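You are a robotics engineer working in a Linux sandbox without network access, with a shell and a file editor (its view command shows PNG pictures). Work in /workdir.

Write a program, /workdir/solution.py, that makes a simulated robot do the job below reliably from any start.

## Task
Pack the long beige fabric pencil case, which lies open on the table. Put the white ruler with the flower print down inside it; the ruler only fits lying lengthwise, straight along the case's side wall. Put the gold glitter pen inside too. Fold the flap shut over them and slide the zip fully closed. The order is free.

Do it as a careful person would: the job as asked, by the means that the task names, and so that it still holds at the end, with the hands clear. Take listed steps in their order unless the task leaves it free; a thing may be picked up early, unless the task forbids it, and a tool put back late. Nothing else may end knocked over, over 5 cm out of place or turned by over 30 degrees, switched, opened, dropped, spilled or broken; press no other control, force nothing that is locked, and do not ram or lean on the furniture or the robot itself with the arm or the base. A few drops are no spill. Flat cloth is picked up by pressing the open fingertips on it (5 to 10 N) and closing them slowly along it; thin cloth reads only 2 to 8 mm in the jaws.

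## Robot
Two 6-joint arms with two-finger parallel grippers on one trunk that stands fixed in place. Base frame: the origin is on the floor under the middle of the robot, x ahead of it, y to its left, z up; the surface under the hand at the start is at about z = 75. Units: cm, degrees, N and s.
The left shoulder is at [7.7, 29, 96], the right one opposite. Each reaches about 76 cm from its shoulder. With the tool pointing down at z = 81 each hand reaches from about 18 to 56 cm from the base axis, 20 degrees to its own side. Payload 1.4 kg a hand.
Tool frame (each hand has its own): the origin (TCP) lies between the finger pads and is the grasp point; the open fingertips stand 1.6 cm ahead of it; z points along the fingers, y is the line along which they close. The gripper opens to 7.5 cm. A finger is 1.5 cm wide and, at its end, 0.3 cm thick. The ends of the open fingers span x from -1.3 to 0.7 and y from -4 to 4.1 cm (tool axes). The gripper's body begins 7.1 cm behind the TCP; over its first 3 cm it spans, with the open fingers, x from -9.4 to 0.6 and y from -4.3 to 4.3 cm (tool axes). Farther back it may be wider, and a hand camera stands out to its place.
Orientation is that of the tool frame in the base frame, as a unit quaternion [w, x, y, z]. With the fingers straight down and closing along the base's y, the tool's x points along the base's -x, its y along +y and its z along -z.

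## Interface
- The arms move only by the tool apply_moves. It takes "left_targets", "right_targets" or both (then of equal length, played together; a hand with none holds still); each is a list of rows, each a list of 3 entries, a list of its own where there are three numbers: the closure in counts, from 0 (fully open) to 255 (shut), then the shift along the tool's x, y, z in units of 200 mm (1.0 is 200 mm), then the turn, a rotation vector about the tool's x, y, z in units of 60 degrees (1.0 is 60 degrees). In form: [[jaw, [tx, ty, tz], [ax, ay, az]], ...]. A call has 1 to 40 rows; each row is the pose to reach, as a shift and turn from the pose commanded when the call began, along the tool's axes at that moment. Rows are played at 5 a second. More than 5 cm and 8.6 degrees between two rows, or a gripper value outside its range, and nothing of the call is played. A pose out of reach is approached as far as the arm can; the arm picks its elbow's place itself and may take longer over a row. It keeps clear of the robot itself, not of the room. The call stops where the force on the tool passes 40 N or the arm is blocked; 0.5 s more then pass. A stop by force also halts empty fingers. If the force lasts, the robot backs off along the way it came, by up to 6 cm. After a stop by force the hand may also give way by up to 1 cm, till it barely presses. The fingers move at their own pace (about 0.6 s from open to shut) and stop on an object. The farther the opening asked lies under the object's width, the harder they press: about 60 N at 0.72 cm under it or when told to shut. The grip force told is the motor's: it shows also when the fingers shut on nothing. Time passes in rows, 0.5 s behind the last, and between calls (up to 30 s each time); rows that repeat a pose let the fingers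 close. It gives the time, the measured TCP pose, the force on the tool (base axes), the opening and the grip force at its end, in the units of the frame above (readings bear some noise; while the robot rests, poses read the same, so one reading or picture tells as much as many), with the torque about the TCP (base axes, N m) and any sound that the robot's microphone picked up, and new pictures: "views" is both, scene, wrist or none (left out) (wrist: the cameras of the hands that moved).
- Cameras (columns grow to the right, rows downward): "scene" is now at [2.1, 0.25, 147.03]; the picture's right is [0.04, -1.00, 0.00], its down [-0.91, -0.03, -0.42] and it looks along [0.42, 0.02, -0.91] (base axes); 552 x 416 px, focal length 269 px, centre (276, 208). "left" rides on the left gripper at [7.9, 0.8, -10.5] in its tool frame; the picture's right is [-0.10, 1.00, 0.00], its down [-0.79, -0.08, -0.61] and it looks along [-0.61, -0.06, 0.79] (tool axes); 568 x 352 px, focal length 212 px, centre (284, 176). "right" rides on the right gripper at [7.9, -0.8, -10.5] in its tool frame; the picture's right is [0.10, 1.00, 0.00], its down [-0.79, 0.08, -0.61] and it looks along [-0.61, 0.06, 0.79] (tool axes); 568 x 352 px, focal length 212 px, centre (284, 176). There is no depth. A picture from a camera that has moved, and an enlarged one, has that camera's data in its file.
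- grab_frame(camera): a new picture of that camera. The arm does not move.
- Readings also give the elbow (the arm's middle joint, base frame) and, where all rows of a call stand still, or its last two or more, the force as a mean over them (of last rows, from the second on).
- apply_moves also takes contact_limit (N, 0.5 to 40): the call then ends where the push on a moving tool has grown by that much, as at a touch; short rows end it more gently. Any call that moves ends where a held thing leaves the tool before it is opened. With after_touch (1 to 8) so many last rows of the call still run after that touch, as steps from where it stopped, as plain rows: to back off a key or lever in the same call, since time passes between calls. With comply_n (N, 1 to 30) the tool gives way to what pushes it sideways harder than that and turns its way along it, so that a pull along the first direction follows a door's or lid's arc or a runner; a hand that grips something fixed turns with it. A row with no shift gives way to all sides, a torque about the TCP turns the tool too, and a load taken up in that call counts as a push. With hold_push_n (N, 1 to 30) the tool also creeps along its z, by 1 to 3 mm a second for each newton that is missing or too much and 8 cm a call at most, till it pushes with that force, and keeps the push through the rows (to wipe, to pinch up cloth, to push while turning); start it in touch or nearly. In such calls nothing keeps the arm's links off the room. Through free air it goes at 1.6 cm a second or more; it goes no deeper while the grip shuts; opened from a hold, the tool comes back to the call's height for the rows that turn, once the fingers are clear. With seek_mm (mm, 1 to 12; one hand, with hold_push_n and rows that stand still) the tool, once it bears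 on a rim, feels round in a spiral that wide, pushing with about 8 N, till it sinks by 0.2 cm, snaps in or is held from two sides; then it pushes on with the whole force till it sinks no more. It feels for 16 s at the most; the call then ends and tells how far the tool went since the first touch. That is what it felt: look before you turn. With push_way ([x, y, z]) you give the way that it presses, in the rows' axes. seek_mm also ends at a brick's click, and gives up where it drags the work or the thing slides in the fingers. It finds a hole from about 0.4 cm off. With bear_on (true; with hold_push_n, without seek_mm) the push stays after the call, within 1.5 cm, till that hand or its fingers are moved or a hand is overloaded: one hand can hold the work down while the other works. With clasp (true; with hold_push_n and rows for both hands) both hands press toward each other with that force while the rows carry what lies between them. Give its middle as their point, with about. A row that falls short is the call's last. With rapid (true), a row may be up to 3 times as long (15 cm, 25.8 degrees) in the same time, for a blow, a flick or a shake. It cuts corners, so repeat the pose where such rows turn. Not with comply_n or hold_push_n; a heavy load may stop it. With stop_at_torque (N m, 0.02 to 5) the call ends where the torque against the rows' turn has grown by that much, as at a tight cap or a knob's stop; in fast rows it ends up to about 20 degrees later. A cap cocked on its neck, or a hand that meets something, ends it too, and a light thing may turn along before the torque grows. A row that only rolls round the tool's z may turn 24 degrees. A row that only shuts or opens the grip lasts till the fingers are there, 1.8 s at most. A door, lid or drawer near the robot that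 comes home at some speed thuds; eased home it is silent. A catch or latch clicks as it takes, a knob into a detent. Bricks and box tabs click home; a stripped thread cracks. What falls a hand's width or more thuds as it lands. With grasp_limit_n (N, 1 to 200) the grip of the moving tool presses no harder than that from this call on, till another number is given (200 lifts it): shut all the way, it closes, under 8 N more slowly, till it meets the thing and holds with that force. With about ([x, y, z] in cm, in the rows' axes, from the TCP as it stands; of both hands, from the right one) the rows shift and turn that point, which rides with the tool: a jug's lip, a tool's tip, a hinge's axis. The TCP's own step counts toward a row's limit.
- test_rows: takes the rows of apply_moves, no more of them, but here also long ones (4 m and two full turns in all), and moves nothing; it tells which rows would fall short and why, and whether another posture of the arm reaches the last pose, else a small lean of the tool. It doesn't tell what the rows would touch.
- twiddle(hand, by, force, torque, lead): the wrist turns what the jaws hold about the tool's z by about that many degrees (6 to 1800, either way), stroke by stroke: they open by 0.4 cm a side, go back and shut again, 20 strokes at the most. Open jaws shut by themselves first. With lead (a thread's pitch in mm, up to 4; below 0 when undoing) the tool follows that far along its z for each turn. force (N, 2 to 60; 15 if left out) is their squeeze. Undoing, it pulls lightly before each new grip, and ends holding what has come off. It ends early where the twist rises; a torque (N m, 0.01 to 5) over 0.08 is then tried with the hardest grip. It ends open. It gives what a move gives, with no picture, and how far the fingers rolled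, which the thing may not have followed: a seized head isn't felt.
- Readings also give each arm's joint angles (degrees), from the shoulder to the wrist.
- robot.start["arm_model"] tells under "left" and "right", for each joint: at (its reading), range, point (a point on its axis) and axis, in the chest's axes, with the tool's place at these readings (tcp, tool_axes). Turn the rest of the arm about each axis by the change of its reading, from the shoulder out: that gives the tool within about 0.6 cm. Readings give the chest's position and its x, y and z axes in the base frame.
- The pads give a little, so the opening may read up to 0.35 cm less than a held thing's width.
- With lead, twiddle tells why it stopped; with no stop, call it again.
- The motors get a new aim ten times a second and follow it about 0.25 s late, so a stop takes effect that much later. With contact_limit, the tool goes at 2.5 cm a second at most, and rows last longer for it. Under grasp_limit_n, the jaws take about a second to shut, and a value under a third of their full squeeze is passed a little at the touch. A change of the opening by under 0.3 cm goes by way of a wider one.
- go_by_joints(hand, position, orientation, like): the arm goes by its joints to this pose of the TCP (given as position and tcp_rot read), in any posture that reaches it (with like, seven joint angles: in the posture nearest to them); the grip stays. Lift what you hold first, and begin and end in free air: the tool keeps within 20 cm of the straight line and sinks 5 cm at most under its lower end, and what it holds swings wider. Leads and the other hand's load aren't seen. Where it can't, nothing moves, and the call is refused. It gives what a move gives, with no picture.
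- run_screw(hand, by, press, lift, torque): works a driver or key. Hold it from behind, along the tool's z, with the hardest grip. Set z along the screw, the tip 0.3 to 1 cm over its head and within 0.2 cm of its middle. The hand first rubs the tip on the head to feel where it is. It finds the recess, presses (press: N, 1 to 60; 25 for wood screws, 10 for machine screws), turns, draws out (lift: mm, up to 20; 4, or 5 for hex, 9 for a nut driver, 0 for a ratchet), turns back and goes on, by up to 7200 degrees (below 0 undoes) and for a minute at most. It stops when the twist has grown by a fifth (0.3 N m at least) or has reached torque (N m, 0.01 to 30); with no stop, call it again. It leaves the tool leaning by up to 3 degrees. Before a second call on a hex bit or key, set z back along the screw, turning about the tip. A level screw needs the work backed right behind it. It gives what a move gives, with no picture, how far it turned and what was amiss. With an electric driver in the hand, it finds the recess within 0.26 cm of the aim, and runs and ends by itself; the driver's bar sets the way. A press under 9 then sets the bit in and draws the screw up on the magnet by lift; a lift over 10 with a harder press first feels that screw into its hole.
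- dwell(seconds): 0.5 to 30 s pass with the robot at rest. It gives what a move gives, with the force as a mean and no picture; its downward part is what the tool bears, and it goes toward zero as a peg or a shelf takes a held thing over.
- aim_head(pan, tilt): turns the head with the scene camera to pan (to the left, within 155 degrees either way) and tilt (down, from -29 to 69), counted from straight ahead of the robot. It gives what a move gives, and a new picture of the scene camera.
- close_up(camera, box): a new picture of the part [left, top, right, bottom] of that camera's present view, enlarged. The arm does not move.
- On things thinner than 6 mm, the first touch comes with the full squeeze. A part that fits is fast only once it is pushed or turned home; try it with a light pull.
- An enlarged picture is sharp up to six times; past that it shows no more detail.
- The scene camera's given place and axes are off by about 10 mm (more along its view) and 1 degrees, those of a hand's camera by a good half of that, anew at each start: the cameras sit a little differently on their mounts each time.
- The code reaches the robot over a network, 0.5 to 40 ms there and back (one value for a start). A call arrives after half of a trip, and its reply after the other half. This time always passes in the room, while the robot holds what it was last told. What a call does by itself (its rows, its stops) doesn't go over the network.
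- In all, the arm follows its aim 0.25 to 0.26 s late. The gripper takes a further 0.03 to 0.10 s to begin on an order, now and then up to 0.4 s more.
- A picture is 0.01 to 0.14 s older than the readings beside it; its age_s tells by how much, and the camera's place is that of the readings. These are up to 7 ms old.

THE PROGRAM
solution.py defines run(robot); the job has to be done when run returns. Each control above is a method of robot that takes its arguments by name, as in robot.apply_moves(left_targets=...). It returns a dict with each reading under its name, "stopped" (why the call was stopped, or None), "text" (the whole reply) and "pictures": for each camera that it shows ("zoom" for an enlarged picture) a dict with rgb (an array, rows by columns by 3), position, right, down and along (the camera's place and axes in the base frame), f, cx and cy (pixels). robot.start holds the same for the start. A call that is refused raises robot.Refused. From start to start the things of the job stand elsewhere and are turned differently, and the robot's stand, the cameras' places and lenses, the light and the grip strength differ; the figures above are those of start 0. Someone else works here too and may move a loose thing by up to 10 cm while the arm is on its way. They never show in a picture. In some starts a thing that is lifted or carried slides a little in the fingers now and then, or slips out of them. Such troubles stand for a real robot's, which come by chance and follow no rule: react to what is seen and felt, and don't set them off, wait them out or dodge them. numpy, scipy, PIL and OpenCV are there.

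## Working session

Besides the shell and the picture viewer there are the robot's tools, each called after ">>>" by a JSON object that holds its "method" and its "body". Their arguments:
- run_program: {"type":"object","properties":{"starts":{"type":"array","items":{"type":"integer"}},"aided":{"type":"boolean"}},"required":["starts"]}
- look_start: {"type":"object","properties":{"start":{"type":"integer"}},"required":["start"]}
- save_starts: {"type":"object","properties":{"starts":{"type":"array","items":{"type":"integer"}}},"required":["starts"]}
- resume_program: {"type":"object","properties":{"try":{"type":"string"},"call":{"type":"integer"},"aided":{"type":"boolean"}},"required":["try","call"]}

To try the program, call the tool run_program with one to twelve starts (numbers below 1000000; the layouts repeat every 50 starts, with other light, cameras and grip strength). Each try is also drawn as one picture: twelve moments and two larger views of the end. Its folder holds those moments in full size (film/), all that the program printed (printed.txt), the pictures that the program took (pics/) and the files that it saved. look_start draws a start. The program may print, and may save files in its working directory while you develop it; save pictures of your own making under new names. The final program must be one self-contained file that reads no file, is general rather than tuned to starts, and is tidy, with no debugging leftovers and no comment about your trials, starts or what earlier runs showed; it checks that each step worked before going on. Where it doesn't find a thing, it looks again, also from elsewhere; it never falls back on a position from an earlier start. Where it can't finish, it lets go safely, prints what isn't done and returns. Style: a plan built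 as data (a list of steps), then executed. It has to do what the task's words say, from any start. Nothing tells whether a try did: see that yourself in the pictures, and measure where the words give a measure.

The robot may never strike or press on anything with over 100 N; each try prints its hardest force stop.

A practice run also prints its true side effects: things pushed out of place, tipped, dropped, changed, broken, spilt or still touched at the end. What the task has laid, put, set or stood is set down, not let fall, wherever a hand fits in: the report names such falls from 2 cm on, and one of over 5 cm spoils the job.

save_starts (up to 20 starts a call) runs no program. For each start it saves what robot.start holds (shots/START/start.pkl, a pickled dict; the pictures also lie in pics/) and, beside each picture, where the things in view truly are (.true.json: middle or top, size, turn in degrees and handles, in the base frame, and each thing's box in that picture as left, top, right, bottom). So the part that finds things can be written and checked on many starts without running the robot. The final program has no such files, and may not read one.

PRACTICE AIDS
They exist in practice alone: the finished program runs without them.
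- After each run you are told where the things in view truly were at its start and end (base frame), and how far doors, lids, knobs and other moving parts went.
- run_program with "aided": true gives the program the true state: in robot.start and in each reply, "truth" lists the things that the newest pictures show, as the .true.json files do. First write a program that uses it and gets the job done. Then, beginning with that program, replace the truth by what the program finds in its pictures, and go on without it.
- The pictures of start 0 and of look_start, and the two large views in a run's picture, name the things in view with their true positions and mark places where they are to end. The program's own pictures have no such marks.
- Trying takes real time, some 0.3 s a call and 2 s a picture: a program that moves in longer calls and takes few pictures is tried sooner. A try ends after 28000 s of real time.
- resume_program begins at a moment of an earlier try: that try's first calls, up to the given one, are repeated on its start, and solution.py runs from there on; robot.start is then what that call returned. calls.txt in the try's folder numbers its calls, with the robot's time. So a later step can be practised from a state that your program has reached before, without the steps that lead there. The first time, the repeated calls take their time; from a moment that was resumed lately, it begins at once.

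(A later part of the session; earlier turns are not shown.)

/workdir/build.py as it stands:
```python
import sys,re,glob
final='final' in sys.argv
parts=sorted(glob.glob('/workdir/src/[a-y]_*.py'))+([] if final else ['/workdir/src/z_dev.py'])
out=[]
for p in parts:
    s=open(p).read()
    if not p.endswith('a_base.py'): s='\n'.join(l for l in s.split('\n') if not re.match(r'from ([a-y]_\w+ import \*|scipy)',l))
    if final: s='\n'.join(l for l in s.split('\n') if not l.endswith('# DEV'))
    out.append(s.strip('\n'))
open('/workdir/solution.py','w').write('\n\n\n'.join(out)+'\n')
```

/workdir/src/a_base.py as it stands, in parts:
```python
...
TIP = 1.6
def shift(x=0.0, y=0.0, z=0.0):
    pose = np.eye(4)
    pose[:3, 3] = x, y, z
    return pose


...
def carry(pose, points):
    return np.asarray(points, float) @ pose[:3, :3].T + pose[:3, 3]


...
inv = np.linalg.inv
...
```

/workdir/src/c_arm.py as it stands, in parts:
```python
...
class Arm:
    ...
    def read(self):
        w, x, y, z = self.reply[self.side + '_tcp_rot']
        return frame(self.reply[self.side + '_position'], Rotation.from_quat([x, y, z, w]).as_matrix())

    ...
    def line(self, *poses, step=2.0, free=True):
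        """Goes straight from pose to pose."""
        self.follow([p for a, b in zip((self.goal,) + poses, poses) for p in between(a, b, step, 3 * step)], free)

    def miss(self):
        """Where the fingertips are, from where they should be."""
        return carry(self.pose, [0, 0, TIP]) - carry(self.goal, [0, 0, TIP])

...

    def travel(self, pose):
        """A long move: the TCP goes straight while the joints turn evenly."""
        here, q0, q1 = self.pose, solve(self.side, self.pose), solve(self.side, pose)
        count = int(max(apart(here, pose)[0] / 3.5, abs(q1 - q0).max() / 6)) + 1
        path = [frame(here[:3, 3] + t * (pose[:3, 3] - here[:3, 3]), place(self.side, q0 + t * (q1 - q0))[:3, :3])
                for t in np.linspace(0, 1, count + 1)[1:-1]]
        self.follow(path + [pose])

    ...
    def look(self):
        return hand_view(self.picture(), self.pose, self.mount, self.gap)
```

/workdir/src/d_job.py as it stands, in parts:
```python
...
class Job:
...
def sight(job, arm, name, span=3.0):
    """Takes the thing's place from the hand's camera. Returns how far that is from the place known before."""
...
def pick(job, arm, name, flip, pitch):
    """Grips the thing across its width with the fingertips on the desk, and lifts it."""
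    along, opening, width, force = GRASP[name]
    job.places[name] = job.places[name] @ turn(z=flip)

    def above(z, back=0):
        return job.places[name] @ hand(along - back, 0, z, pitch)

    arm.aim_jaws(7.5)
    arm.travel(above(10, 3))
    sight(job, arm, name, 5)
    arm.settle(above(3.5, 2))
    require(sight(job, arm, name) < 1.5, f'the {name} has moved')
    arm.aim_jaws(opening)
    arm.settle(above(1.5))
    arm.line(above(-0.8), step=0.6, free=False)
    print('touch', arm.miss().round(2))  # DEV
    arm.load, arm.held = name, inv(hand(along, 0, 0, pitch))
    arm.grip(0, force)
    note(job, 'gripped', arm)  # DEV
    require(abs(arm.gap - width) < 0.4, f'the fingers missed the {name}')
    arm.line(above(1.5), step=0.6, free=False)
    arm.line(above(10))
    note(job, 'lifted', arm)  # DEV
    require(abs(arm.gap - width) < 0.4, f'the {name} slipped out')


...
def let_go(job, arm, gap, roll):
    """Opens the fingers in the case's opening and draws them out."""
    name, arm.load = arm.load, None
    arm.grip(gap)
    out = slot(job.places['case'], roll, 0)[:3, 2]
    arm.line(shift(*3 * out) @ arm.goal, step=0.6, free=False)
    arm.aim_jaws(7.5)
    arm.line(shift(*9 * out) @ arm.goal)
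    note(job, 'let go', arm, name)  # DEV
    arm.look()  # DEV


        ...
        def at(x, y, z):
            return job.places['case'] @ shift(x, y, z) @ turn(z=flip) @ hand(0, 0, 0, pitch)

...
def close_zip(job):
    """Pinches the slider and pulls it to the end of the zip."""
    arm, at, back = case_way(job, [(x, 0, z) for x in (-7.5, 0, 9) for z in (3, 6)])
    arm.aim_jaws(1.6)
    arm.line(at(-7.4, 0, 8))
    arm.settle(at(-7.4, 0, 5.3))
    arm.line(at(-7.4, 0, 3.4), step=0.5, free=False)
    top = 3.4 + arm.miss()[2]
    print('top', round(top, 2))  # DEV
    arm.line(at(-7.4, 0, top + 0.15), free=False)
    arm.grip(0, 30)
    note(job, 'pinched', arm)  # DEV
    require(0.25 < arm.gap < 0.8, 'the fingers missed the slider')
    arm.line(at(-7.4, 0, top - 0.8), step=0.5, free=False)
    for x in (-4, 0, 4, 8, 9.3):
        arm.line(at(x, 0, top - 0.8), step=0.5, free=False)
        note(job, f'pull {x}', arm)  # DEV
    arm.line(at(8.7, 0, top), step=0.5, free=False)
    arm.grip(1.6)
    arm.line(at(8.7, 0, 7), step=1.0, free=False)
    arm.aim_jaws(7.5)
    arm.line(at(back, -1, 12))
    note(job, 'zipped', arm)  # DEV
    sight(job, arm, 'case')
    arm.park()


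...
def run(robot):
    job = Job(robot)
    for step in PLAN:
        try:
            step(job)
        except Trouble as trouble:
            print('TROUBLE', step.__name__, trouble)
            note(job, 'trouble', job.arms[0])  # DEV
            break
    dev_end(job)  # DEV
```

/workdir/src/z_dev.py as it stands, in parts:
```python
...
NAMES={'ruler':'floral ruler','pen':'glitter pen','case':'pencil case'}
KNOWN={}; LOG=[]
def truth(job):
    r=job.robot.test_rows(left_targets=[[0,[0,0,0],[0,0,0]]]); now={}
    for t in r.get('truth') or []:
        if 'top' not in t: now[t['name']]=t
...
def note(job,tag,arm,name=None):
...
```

>>> {"method": "run_program", "body": {"starts": [100], "aided": true}}

```text
start 100: the program ran to its end; ended at 226 s after 162 calls; force stops 0; side effects: none; picture: runs/019_start100/film.png
truly, at the start (base frame, cm): floral ruler middle [36.7, 27.3, 75.1], turned -14.0 degrees; pencil case top [33.3, 1.5, 75.3], turned -76.0 degrees; glitter pen middle [46.1, -27.7, 75.6], turned 6.0 degrees; pencil case flap middle [30.2, 0.7, 78.9], turned to 110.0 degrees (shut 0.0, open 110.0); pencil case zip middle [31.5, 8.9, 79.5], slid to 16.0 (shut 0.0, open 16.0); key ring middle [35.6, -9.4, 76.9], turned to -0.2 degrees (shut -5.0, open 110.0); pencil case middle [33.3, 1.5, 77.0], turned -76.0 degrees; zebra bookmark middle [58.3, -17.2, 76.5], turned -90.0 degrees; bird bookmark middle [60.2, -11.6, 76.5], turned -90.0 degrees; wrapped craft mat middle [58.1, -28.9, 75.1], turned -91.0 degrees; wrapped notebook middle [62.4, -15.1, 75.8], turned -90.0 degrees; pencil middle [64.2, -23.4, 75.4], turned -180.0 degrees; bear sticky note pack middle [57.6, -38.0, 75.2], turned -90.0 degrees; glue tape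 roller middle [64.8, -28.3, 75.7], turned -90.0 degrees; heart corner bookmark middle [68.1, -18.6, 76.6], turned -90.0 degrees; tape dispenser middle [66.0, 11.5, 78.6], turned -4.0 degrees
truly, at the end (base frame, cm): pencil case top [33.4, 1.2, 75.3], turned -75.0 degrees; glitter pen middle [32.9, 1.0, 76.1], turned 101.0 degrees; pencil case flap middle [32.2, 0.9, 78.7], turned to -0.0 degrees (shut 0.0, open 110.0); pencil case zip middle [35.6, -6.9, 79.5], slid to -0.0 (shut 0.0, open 16.0); clear sticky note pack middle [56.7, -58.0, 75.2], turned -90.0 degrees; bear sticky note pack middle [57.6, -38.0, 75.2], turned -90.0 degrees; cat index tab pack middle [59.6, -45.7, 75.2], turned -89.0 degrees
truly, parts that move: pencil case flap turns from 0 (shut) to 110 (open) degrees: 110 at the start, -0 to 110 on the way, -0 at the end; pencil case zip slides from 0 (shut) to 160 (open) mm: 160 at the start, -0 to 160 on the way, -0 at the end; key ring turns from -5 (shut) to 110 (open) degrees: -0.2 at the start, -1.5 to -0.2 on the way, -1.5 at the end; stapler arm turns from 0 (shut) to 9 (open) degrees: -0 at the start, -0 to -0 on the way, -0 at the end; pen button slides from 0 (shut) to 4 (open) mm: -0 at the start, -0 to -0 on the way, -0 at the end; letter scale tare button slides from 0 (shut) to 2 (open) mm: -0 at the start, -0 to -0 on the way, -0 at the end; top pedestal drawer slides from 0 (shut) to 455 (open) mm: 0 at the start, 0 to 0 on the way, 0 at the end
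 1.34 -0.26 -0.09] [-0.    0.16 -0.03] err [1.22 0.43 0.14]
  sight pen r q 0.92 change [ 0.01 -0.1  -0.05] [-0.   -0.   -0.08] err [1.22 0.53 0.19]
touch [0.08 0.02 0.32]
  [138s] gripped r gap 0.99 miss [ 0.07 -0.01  0.32] | pen in case [31.38  5.16  0.6 ] z[0.  1.3] yaw 82 tilt 0 err(tool) [-1.15  0.57 -0.64] flap 110.0
  [140s] lifted r gap 0.99 miss [ 0.02 -0.01 -0.2 ] | pen in case [31.31  4.87 10.9 ] z[10.3 11.5] yaw 82 tilt 0 err(tool) [-0.9   0.56 -0.69] flap 110.0
  sight case r q 0.89 change [ 0.    0.13 -0.1 ] [-0.33  0.72  1.4 ] err [-0.49  0.52 -0.03]
  [147s] over r gap 0.99 miss [ 0.05 -0.03 -0.  ] | pen in case [-0.12 -2.13  6.6 ] z[4.6 8.7] yaw -3 tilt 23 err(tool) [-0.68 -0.42 -0.33] | case [-0.47  0.53 -0.02] -1 t0 flap 110.0
  [149s] in r gap 0.99 miss [-0.03 -0.1  -0.01] | pen in case [-0.12 -0.9   2.9 ] z[0.8 5. ] yaw -3 tilt 23 err(tool) [-0.72 -0.41 -0.31] | case [-0.47  0.53 -0.02] -1 t0 flap 110.0
  [154s] let go r gap 7.48 miss [0.01 0.15 0.06] | pen in case [ 0.16 -0.56  1.1 ] z[0.5 1.7] yaw -4 tilt 0 | case [-0.49  0.44 -0.02] 0 t0 flap 110.0
case way 20 left
  sight case l q 1.00 change [-0.2  -0.11 -0.09] [-0.19 -0.14 -0.66] err [-0.3   0.54  0.07]
  [167s] straddle l gap 7.48 miss [ 0.01 -0.06  0.12] | case [-0.3   0.54  0.07] 1 t0 flap 110.0 zip 16.0
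  [172s] squeezed l gap 4.72 miss [ 0.06 -0.1   0.04] | case [-0.23  0.42  0.07] -0 t0 flap 28.4 zip 16.0
  [182s] pressed l gap 0.00 miss [ 0.16 -0.13  0.51] | case [-0.23  0.42  0.07] -0 t0 flap -0.0 zip 16.0
  sight case l q 1.00 change [-0.05  0.   -0.06] [-0.04 -0.15  0.  ] err [-0.17  0.42  0.13]
case way 20 right
  sight case r q 0.98 change [-0.22  0.05 -0.24] [ 0.03 -0.47  0.23] err [0.07 0.37 0.37]
top 3.98
  [203s] pinched r gap 0.47 miss [0.05 0.18 0.08] | case [0.03 0.27 0.37] 1 t0 flap -0.0 zip 16.0
  [206s] pull -4 r gap 0.47 miss [0.09 0.58 0.96] | case [0.05 0.37 0.37] 1 t0 flap -0.0 zip 13.19
  [208s] pull 0 r gap 0.47 miss [0.07 0.53 0.96] | case [0.05 0.37 0.37] 1 t0 flap -0.0 zip 9.22
  [210s] pull 4 r gap 0.47 miss [0.03 0.46 0.88] | case [0.05 0.37 0.37] 1 t0 flap -0.0 zip 5.25
  [213s] pull 8 r gap 0.47 miss [0.01 0.37 0.86] | case [0.15 0.34 0.37] 1 t0 flap -0.0 zip 1.21
  [214s] pull 9.3 r gap 0.47 miss [0.03 0.42 0.87] | case [0.17 0.44 0.37] 1 t0 flap -0.0 zip -0.0
  [219s] zipped r gap 7.45 miss [0.03 0.14 0.14] | case [0.27 0.42 0.37] 1 t0 flap -0.0 zip -0.0
  sight case r q 0.98 change [ 0.17  0.05 -0.07] [ 0.03 -0.27  0.48] err [0.12 0.37 0.44]
```

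```bash
cd /workdir; head -32 runs/019_start100/printed.txt | cut -c1-230
```

```text
survey ruler [1.84]
survey case [1.82]
survey pen [1.57]
mount 0.98
mount 0.99
calibration [-0.7  0.3  0.5 -1.3 -0.6 -0.3 -0.5  0.1  1.4 -0.4 -0.9 -0.2  0.6  1.2 -0.1] q [0.99 1.   1.   0.96 0.99 0.9  0.96 0.97 1.   0.98] res [0.5 0.5 0.5 1.9 1.9 0.3 1.1 0.6 0.5 0.4]
calibration [-0.7  0.2  0.5 -1.4 -0.7 -0.2 -0.5  0.2  1.4 -0.4 -0.9 -0.2  0.6  1.1 -0.2] q [0.99 1.   0.99 0.96 0.99 0.91 0.96 0.96 1.   0.99] res [0.4 0.5 0.5 3.1 1.5 0.3 2.5 0.6 0.4 0.5]
ruler plan 40 left (0, 0) -18 180 15
  sight ruler l q 1.00 change [-0.27 -1.6  -0.31] [-0.01  0.54 -0.1 ] err [0.63 0.28 0.32]
  sight ruler l q 0.98 change [ 0.04  0.03 -0.2 ] [ 0.    0.47 -0.05] err [0.59 0.25 0.52]
touch [0.18 0.03 0.88]
  [81s] gripped l gap 3.01 miss [-0.09  0.01  0.86] | ruler in case [-24.14   9.42   0.1 ] z[0.  0.2] yaw -28 tilt 0 err(tool) [-0.48  0.24 -0.46] | case [-0.32  0.45 -0.  ] 1 t0 flap 110.0
  [84s] lifted l gap 3.01 miss [ 0.11 -0.09  0.07] | ruler in case [-24.21   9.54  10.1 ] z[ 9.9 10.3] yaw -28 tilt 1 err(tool) [-0.65  0.38 -0.45] | case [-0.32  0.45 -0.  ] 1 t0 flap 110.0
meeting 20 [42.  0. 89.] [-45.   0.   0.]
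  load l q 0.95 change [ 0.08 -0.01  0.01] [0.   0.94 0.18] err [0.25 0.38 0.77]
  [90s] met l gap 3.01 miss [ 0.05 -0.06 -0.04] | ruler in case [ 2.83  8.47 14.3 ] z[12.9 15.6] yaw 76 tilt 44 err(tool) [-0.16  0.37 -0.75] | case [-0.32  0.45 -0.  ] 1 t0 flap 110.0
  [98s] taken r gap 0.11 miss [0.08 0.06 0.13] | ruler in case [ 2.83  8.47 14.3 ] z[13.1 15.5] yaw 76 tilt 45 err(tool) [0.04 0.61 0.42] | case [-0.32  0.45 -0.  ] 1 t0 flap 110.0
  load r q 0.80 change [-0.03  0.09 -0.08] [-0.04  0.12  0.29] err [0.1  0.32 0.69]
  sight case r q 0.98 change [ 0.2  -0.01  0.12] [ 0.42 -0.2   0.02] err [-0.52  0.47 -0.12]
  [111s] over r gap 0.11 miss [ 0.03 -0.1  -0.02] | ruler in case [-0.29 -2.4   7.8 ] z[ 5.  10.6] yaw 29 tilt 108 err(tool) [-0.2  -0.36  0.24] | case [-0.52  0.46 -0.12] 1 t0 flap 110.0
  [112s] in r gap 0.11 miss [ 0.01 -0.04 -0.07] | ruler in case [-0.31 -1.67  5.5 ] z[2.6 8.3] yaw 30 tilt 108 err(tool) [-0.18 -0.33  0.22] | case [-0.52  0.46 -0.12] 1 t0 flap 110.0
  [113s] in r gap 0.11 miss [0.05 0.04 0.04] | ruler in case [ 0.85 -1.55  5.5 ] z[2.7 8.4] yaw 31 tilt 108 err(tool) [-0.13 -0.38  0.34] | case [-0.52  0.46 -0.12] 1 t0 flap 110.0
  [115s] in r gap 0.11 miss [0.09 0.24 0.05] | ruler in case [ 0.36 -1.02  4.4 ] z[2.8 6. ] yaw 2 tilt 108 err(tool) [-0.1  -0.43  0.11] | case [-0.43  0.43 -0.12] 1 t0 flap 110.0
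  [116s] in r gap 0.11 miss [ 0.14 -0.08  0.05] | ruler in case [ 0.32 -0.39  2.1 ] z[0.6 3.6] yaw 0 tilt 108 err(tool) [-0.28 -0.37  0.19] | case [-0.43  0.43 -0.12] 1 t0 flap 110.0
  [121s] let go r gap 7.47 miss [0.1  0.28 0.1 ] | ruler in case [ 0.39 -0.51  0.4 ] z[0.3 0.5] yaw 0 tilt 180 | case [-0.48  0.65 -0.12] 1 t0 flap 110.0
pen plan 40 right (0, 0) -20 180
  sight pen r q 0.94 change [ 1.34 -0.26 -0.09] [-0.    0.16 -0.03] err [1.22 0.43 0.14]
  sight pen r q 0.92 change [ 0.01 -0.1  -0.05] [-0.   -0.   -0.08] err [1.22 0.53 0.19]
touch [0.08 0.02 0.32]
  [138s] gripped r gap 0.99 miss [ 0.07 -0.01  0.32] | pen in case [31.38  5.16  0.6 ] z[0.  1.3] yaw 82 tilt 0 err(tool) [-1.15  0.57 -0.64] flap 110.0
  [140s] lifted r gap 0.99 miss [ 0.02 -0.01 -0.2 ] | pen in case [31.31  4.87 10.9 ] z[10.3 11.5] yaw 82 tilt 0 err(tool) [-0.9   0.56 -0.69] flap 110.0
  sight case r q 0.89 change [ 0.    0.13 -0.1 ] [-0.33  0.72  1.4 ] err [-0.49  0.52 -0.03]
```

View /workdir/runs/019_start100/film.png

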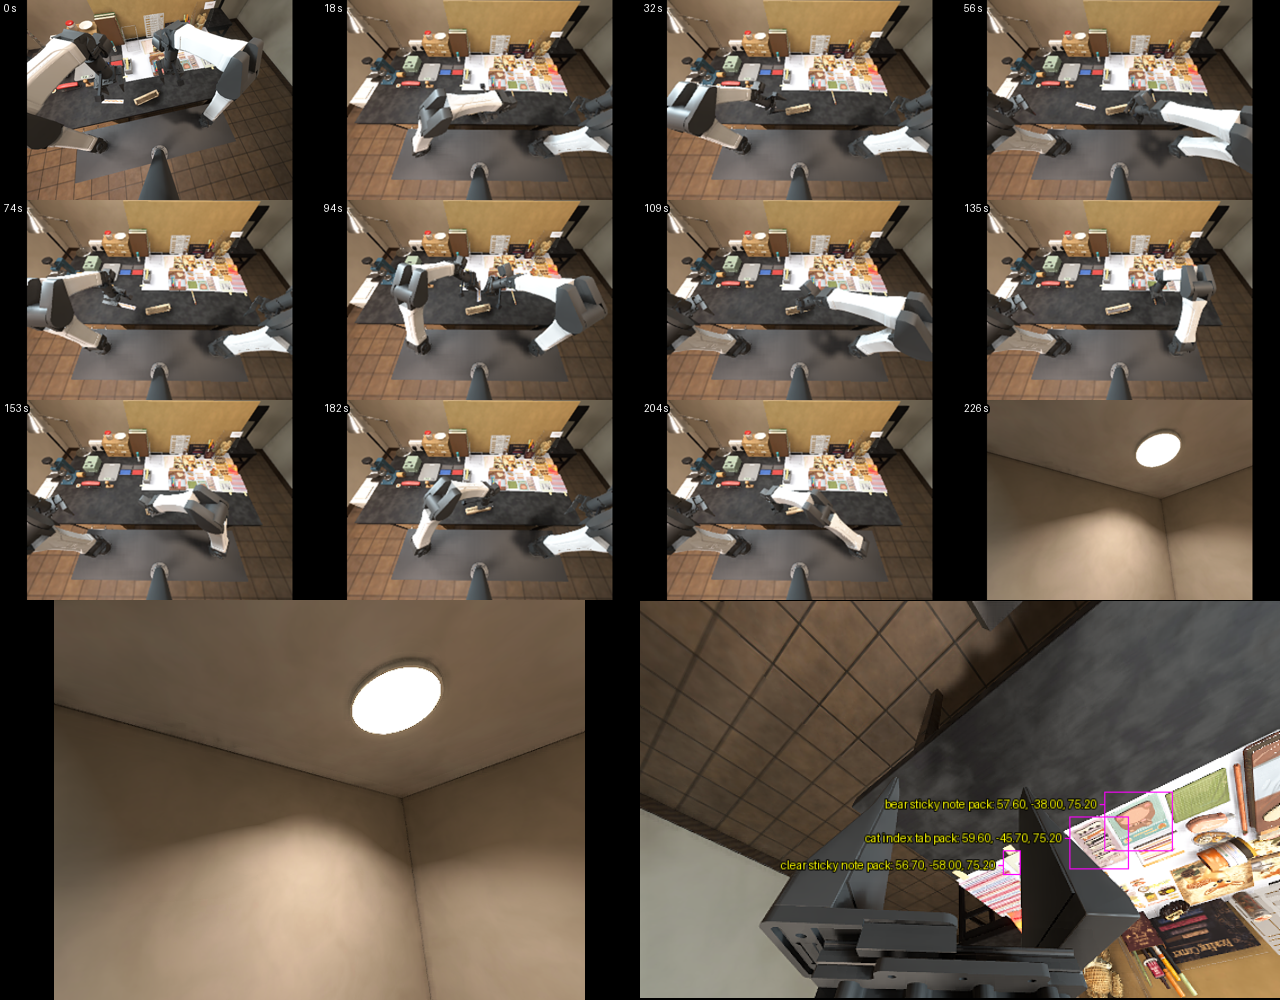

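```bash
cd /workdir; python - <<'E'
s=open('src/c_arm.py').read()
s=s.replace('''    def travel(self, pose):''','''    def press(self, depth, limit):
        """Goes down, by the limit at most, until the command lies this deep under what the fingertips meet."""
        while self.miss()[2] < depth - 0.1 and limit > 0:
            step = min(depth - self.miss()[2], limit)
            self.line(shift(z=-step) @ self.goal, step=0.5, free=False)
            limit -= step

    def travel(self, pose):''')
open('src/c_arm.py','w').write(s)
s=open('src/d_job.py').read()
s=s.replace('''    arm.line(above(-0.8), step=0.6, free=False)
    print('touch', arm.miss().round(2))  # DEV''','''    arm.line(above(-0.4), step=0.6, free=False)
    arm.press(0.7, 1.5)
    print('touch', arm.miss().round(2), 'at', (arm.pose @ inv(above(0)))[2, 3].round(2))  # DEV''')
s=s.replace('''    arm.line(shift(*9 * out) @ arm.goal)
    note(job, 'let go', arm, name)  # DEV
    arm.look()  # DEV''','''    arm.line(shift(*10 * out) @ arm.goal)
    note(job, 'let go', arm, name)  # DEV
    sight(job, arm, 'case')''')
s=s.replace('''    arm.line(at(-7.4, 0, 3.4), step=0.5, free=False)
    top = 3.4 + arm.miss()[2]
''','''    arm.line(at(-7.4, 0, 3.7), step=0.5, free=False)
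    arm.press(0.6, 1.0)
    top = carry(inv(job.places['case']) @ arm.pose, [0, 0, TIP])[2]
''')
s=s.replace("print('TROUBLE', step.__name__, trouble)","print('TROUBLE', step.__name__, trouble); say('TROUBLE', step.__name__, trouble)")
open('src/d_job.py','w').write(s)
s=open('src/z_dev.py').read()
s=s.replace("KNOWN={}; LOG=[]","KNOWN={}; LOG=[]\nsay=print\ndef print(*a):\n    with open('log.txt','a') as f: say(*a,file=f)")
open('src/z_dev.py','w').write(s)
E
python build.py
```

```text
(no output)
```

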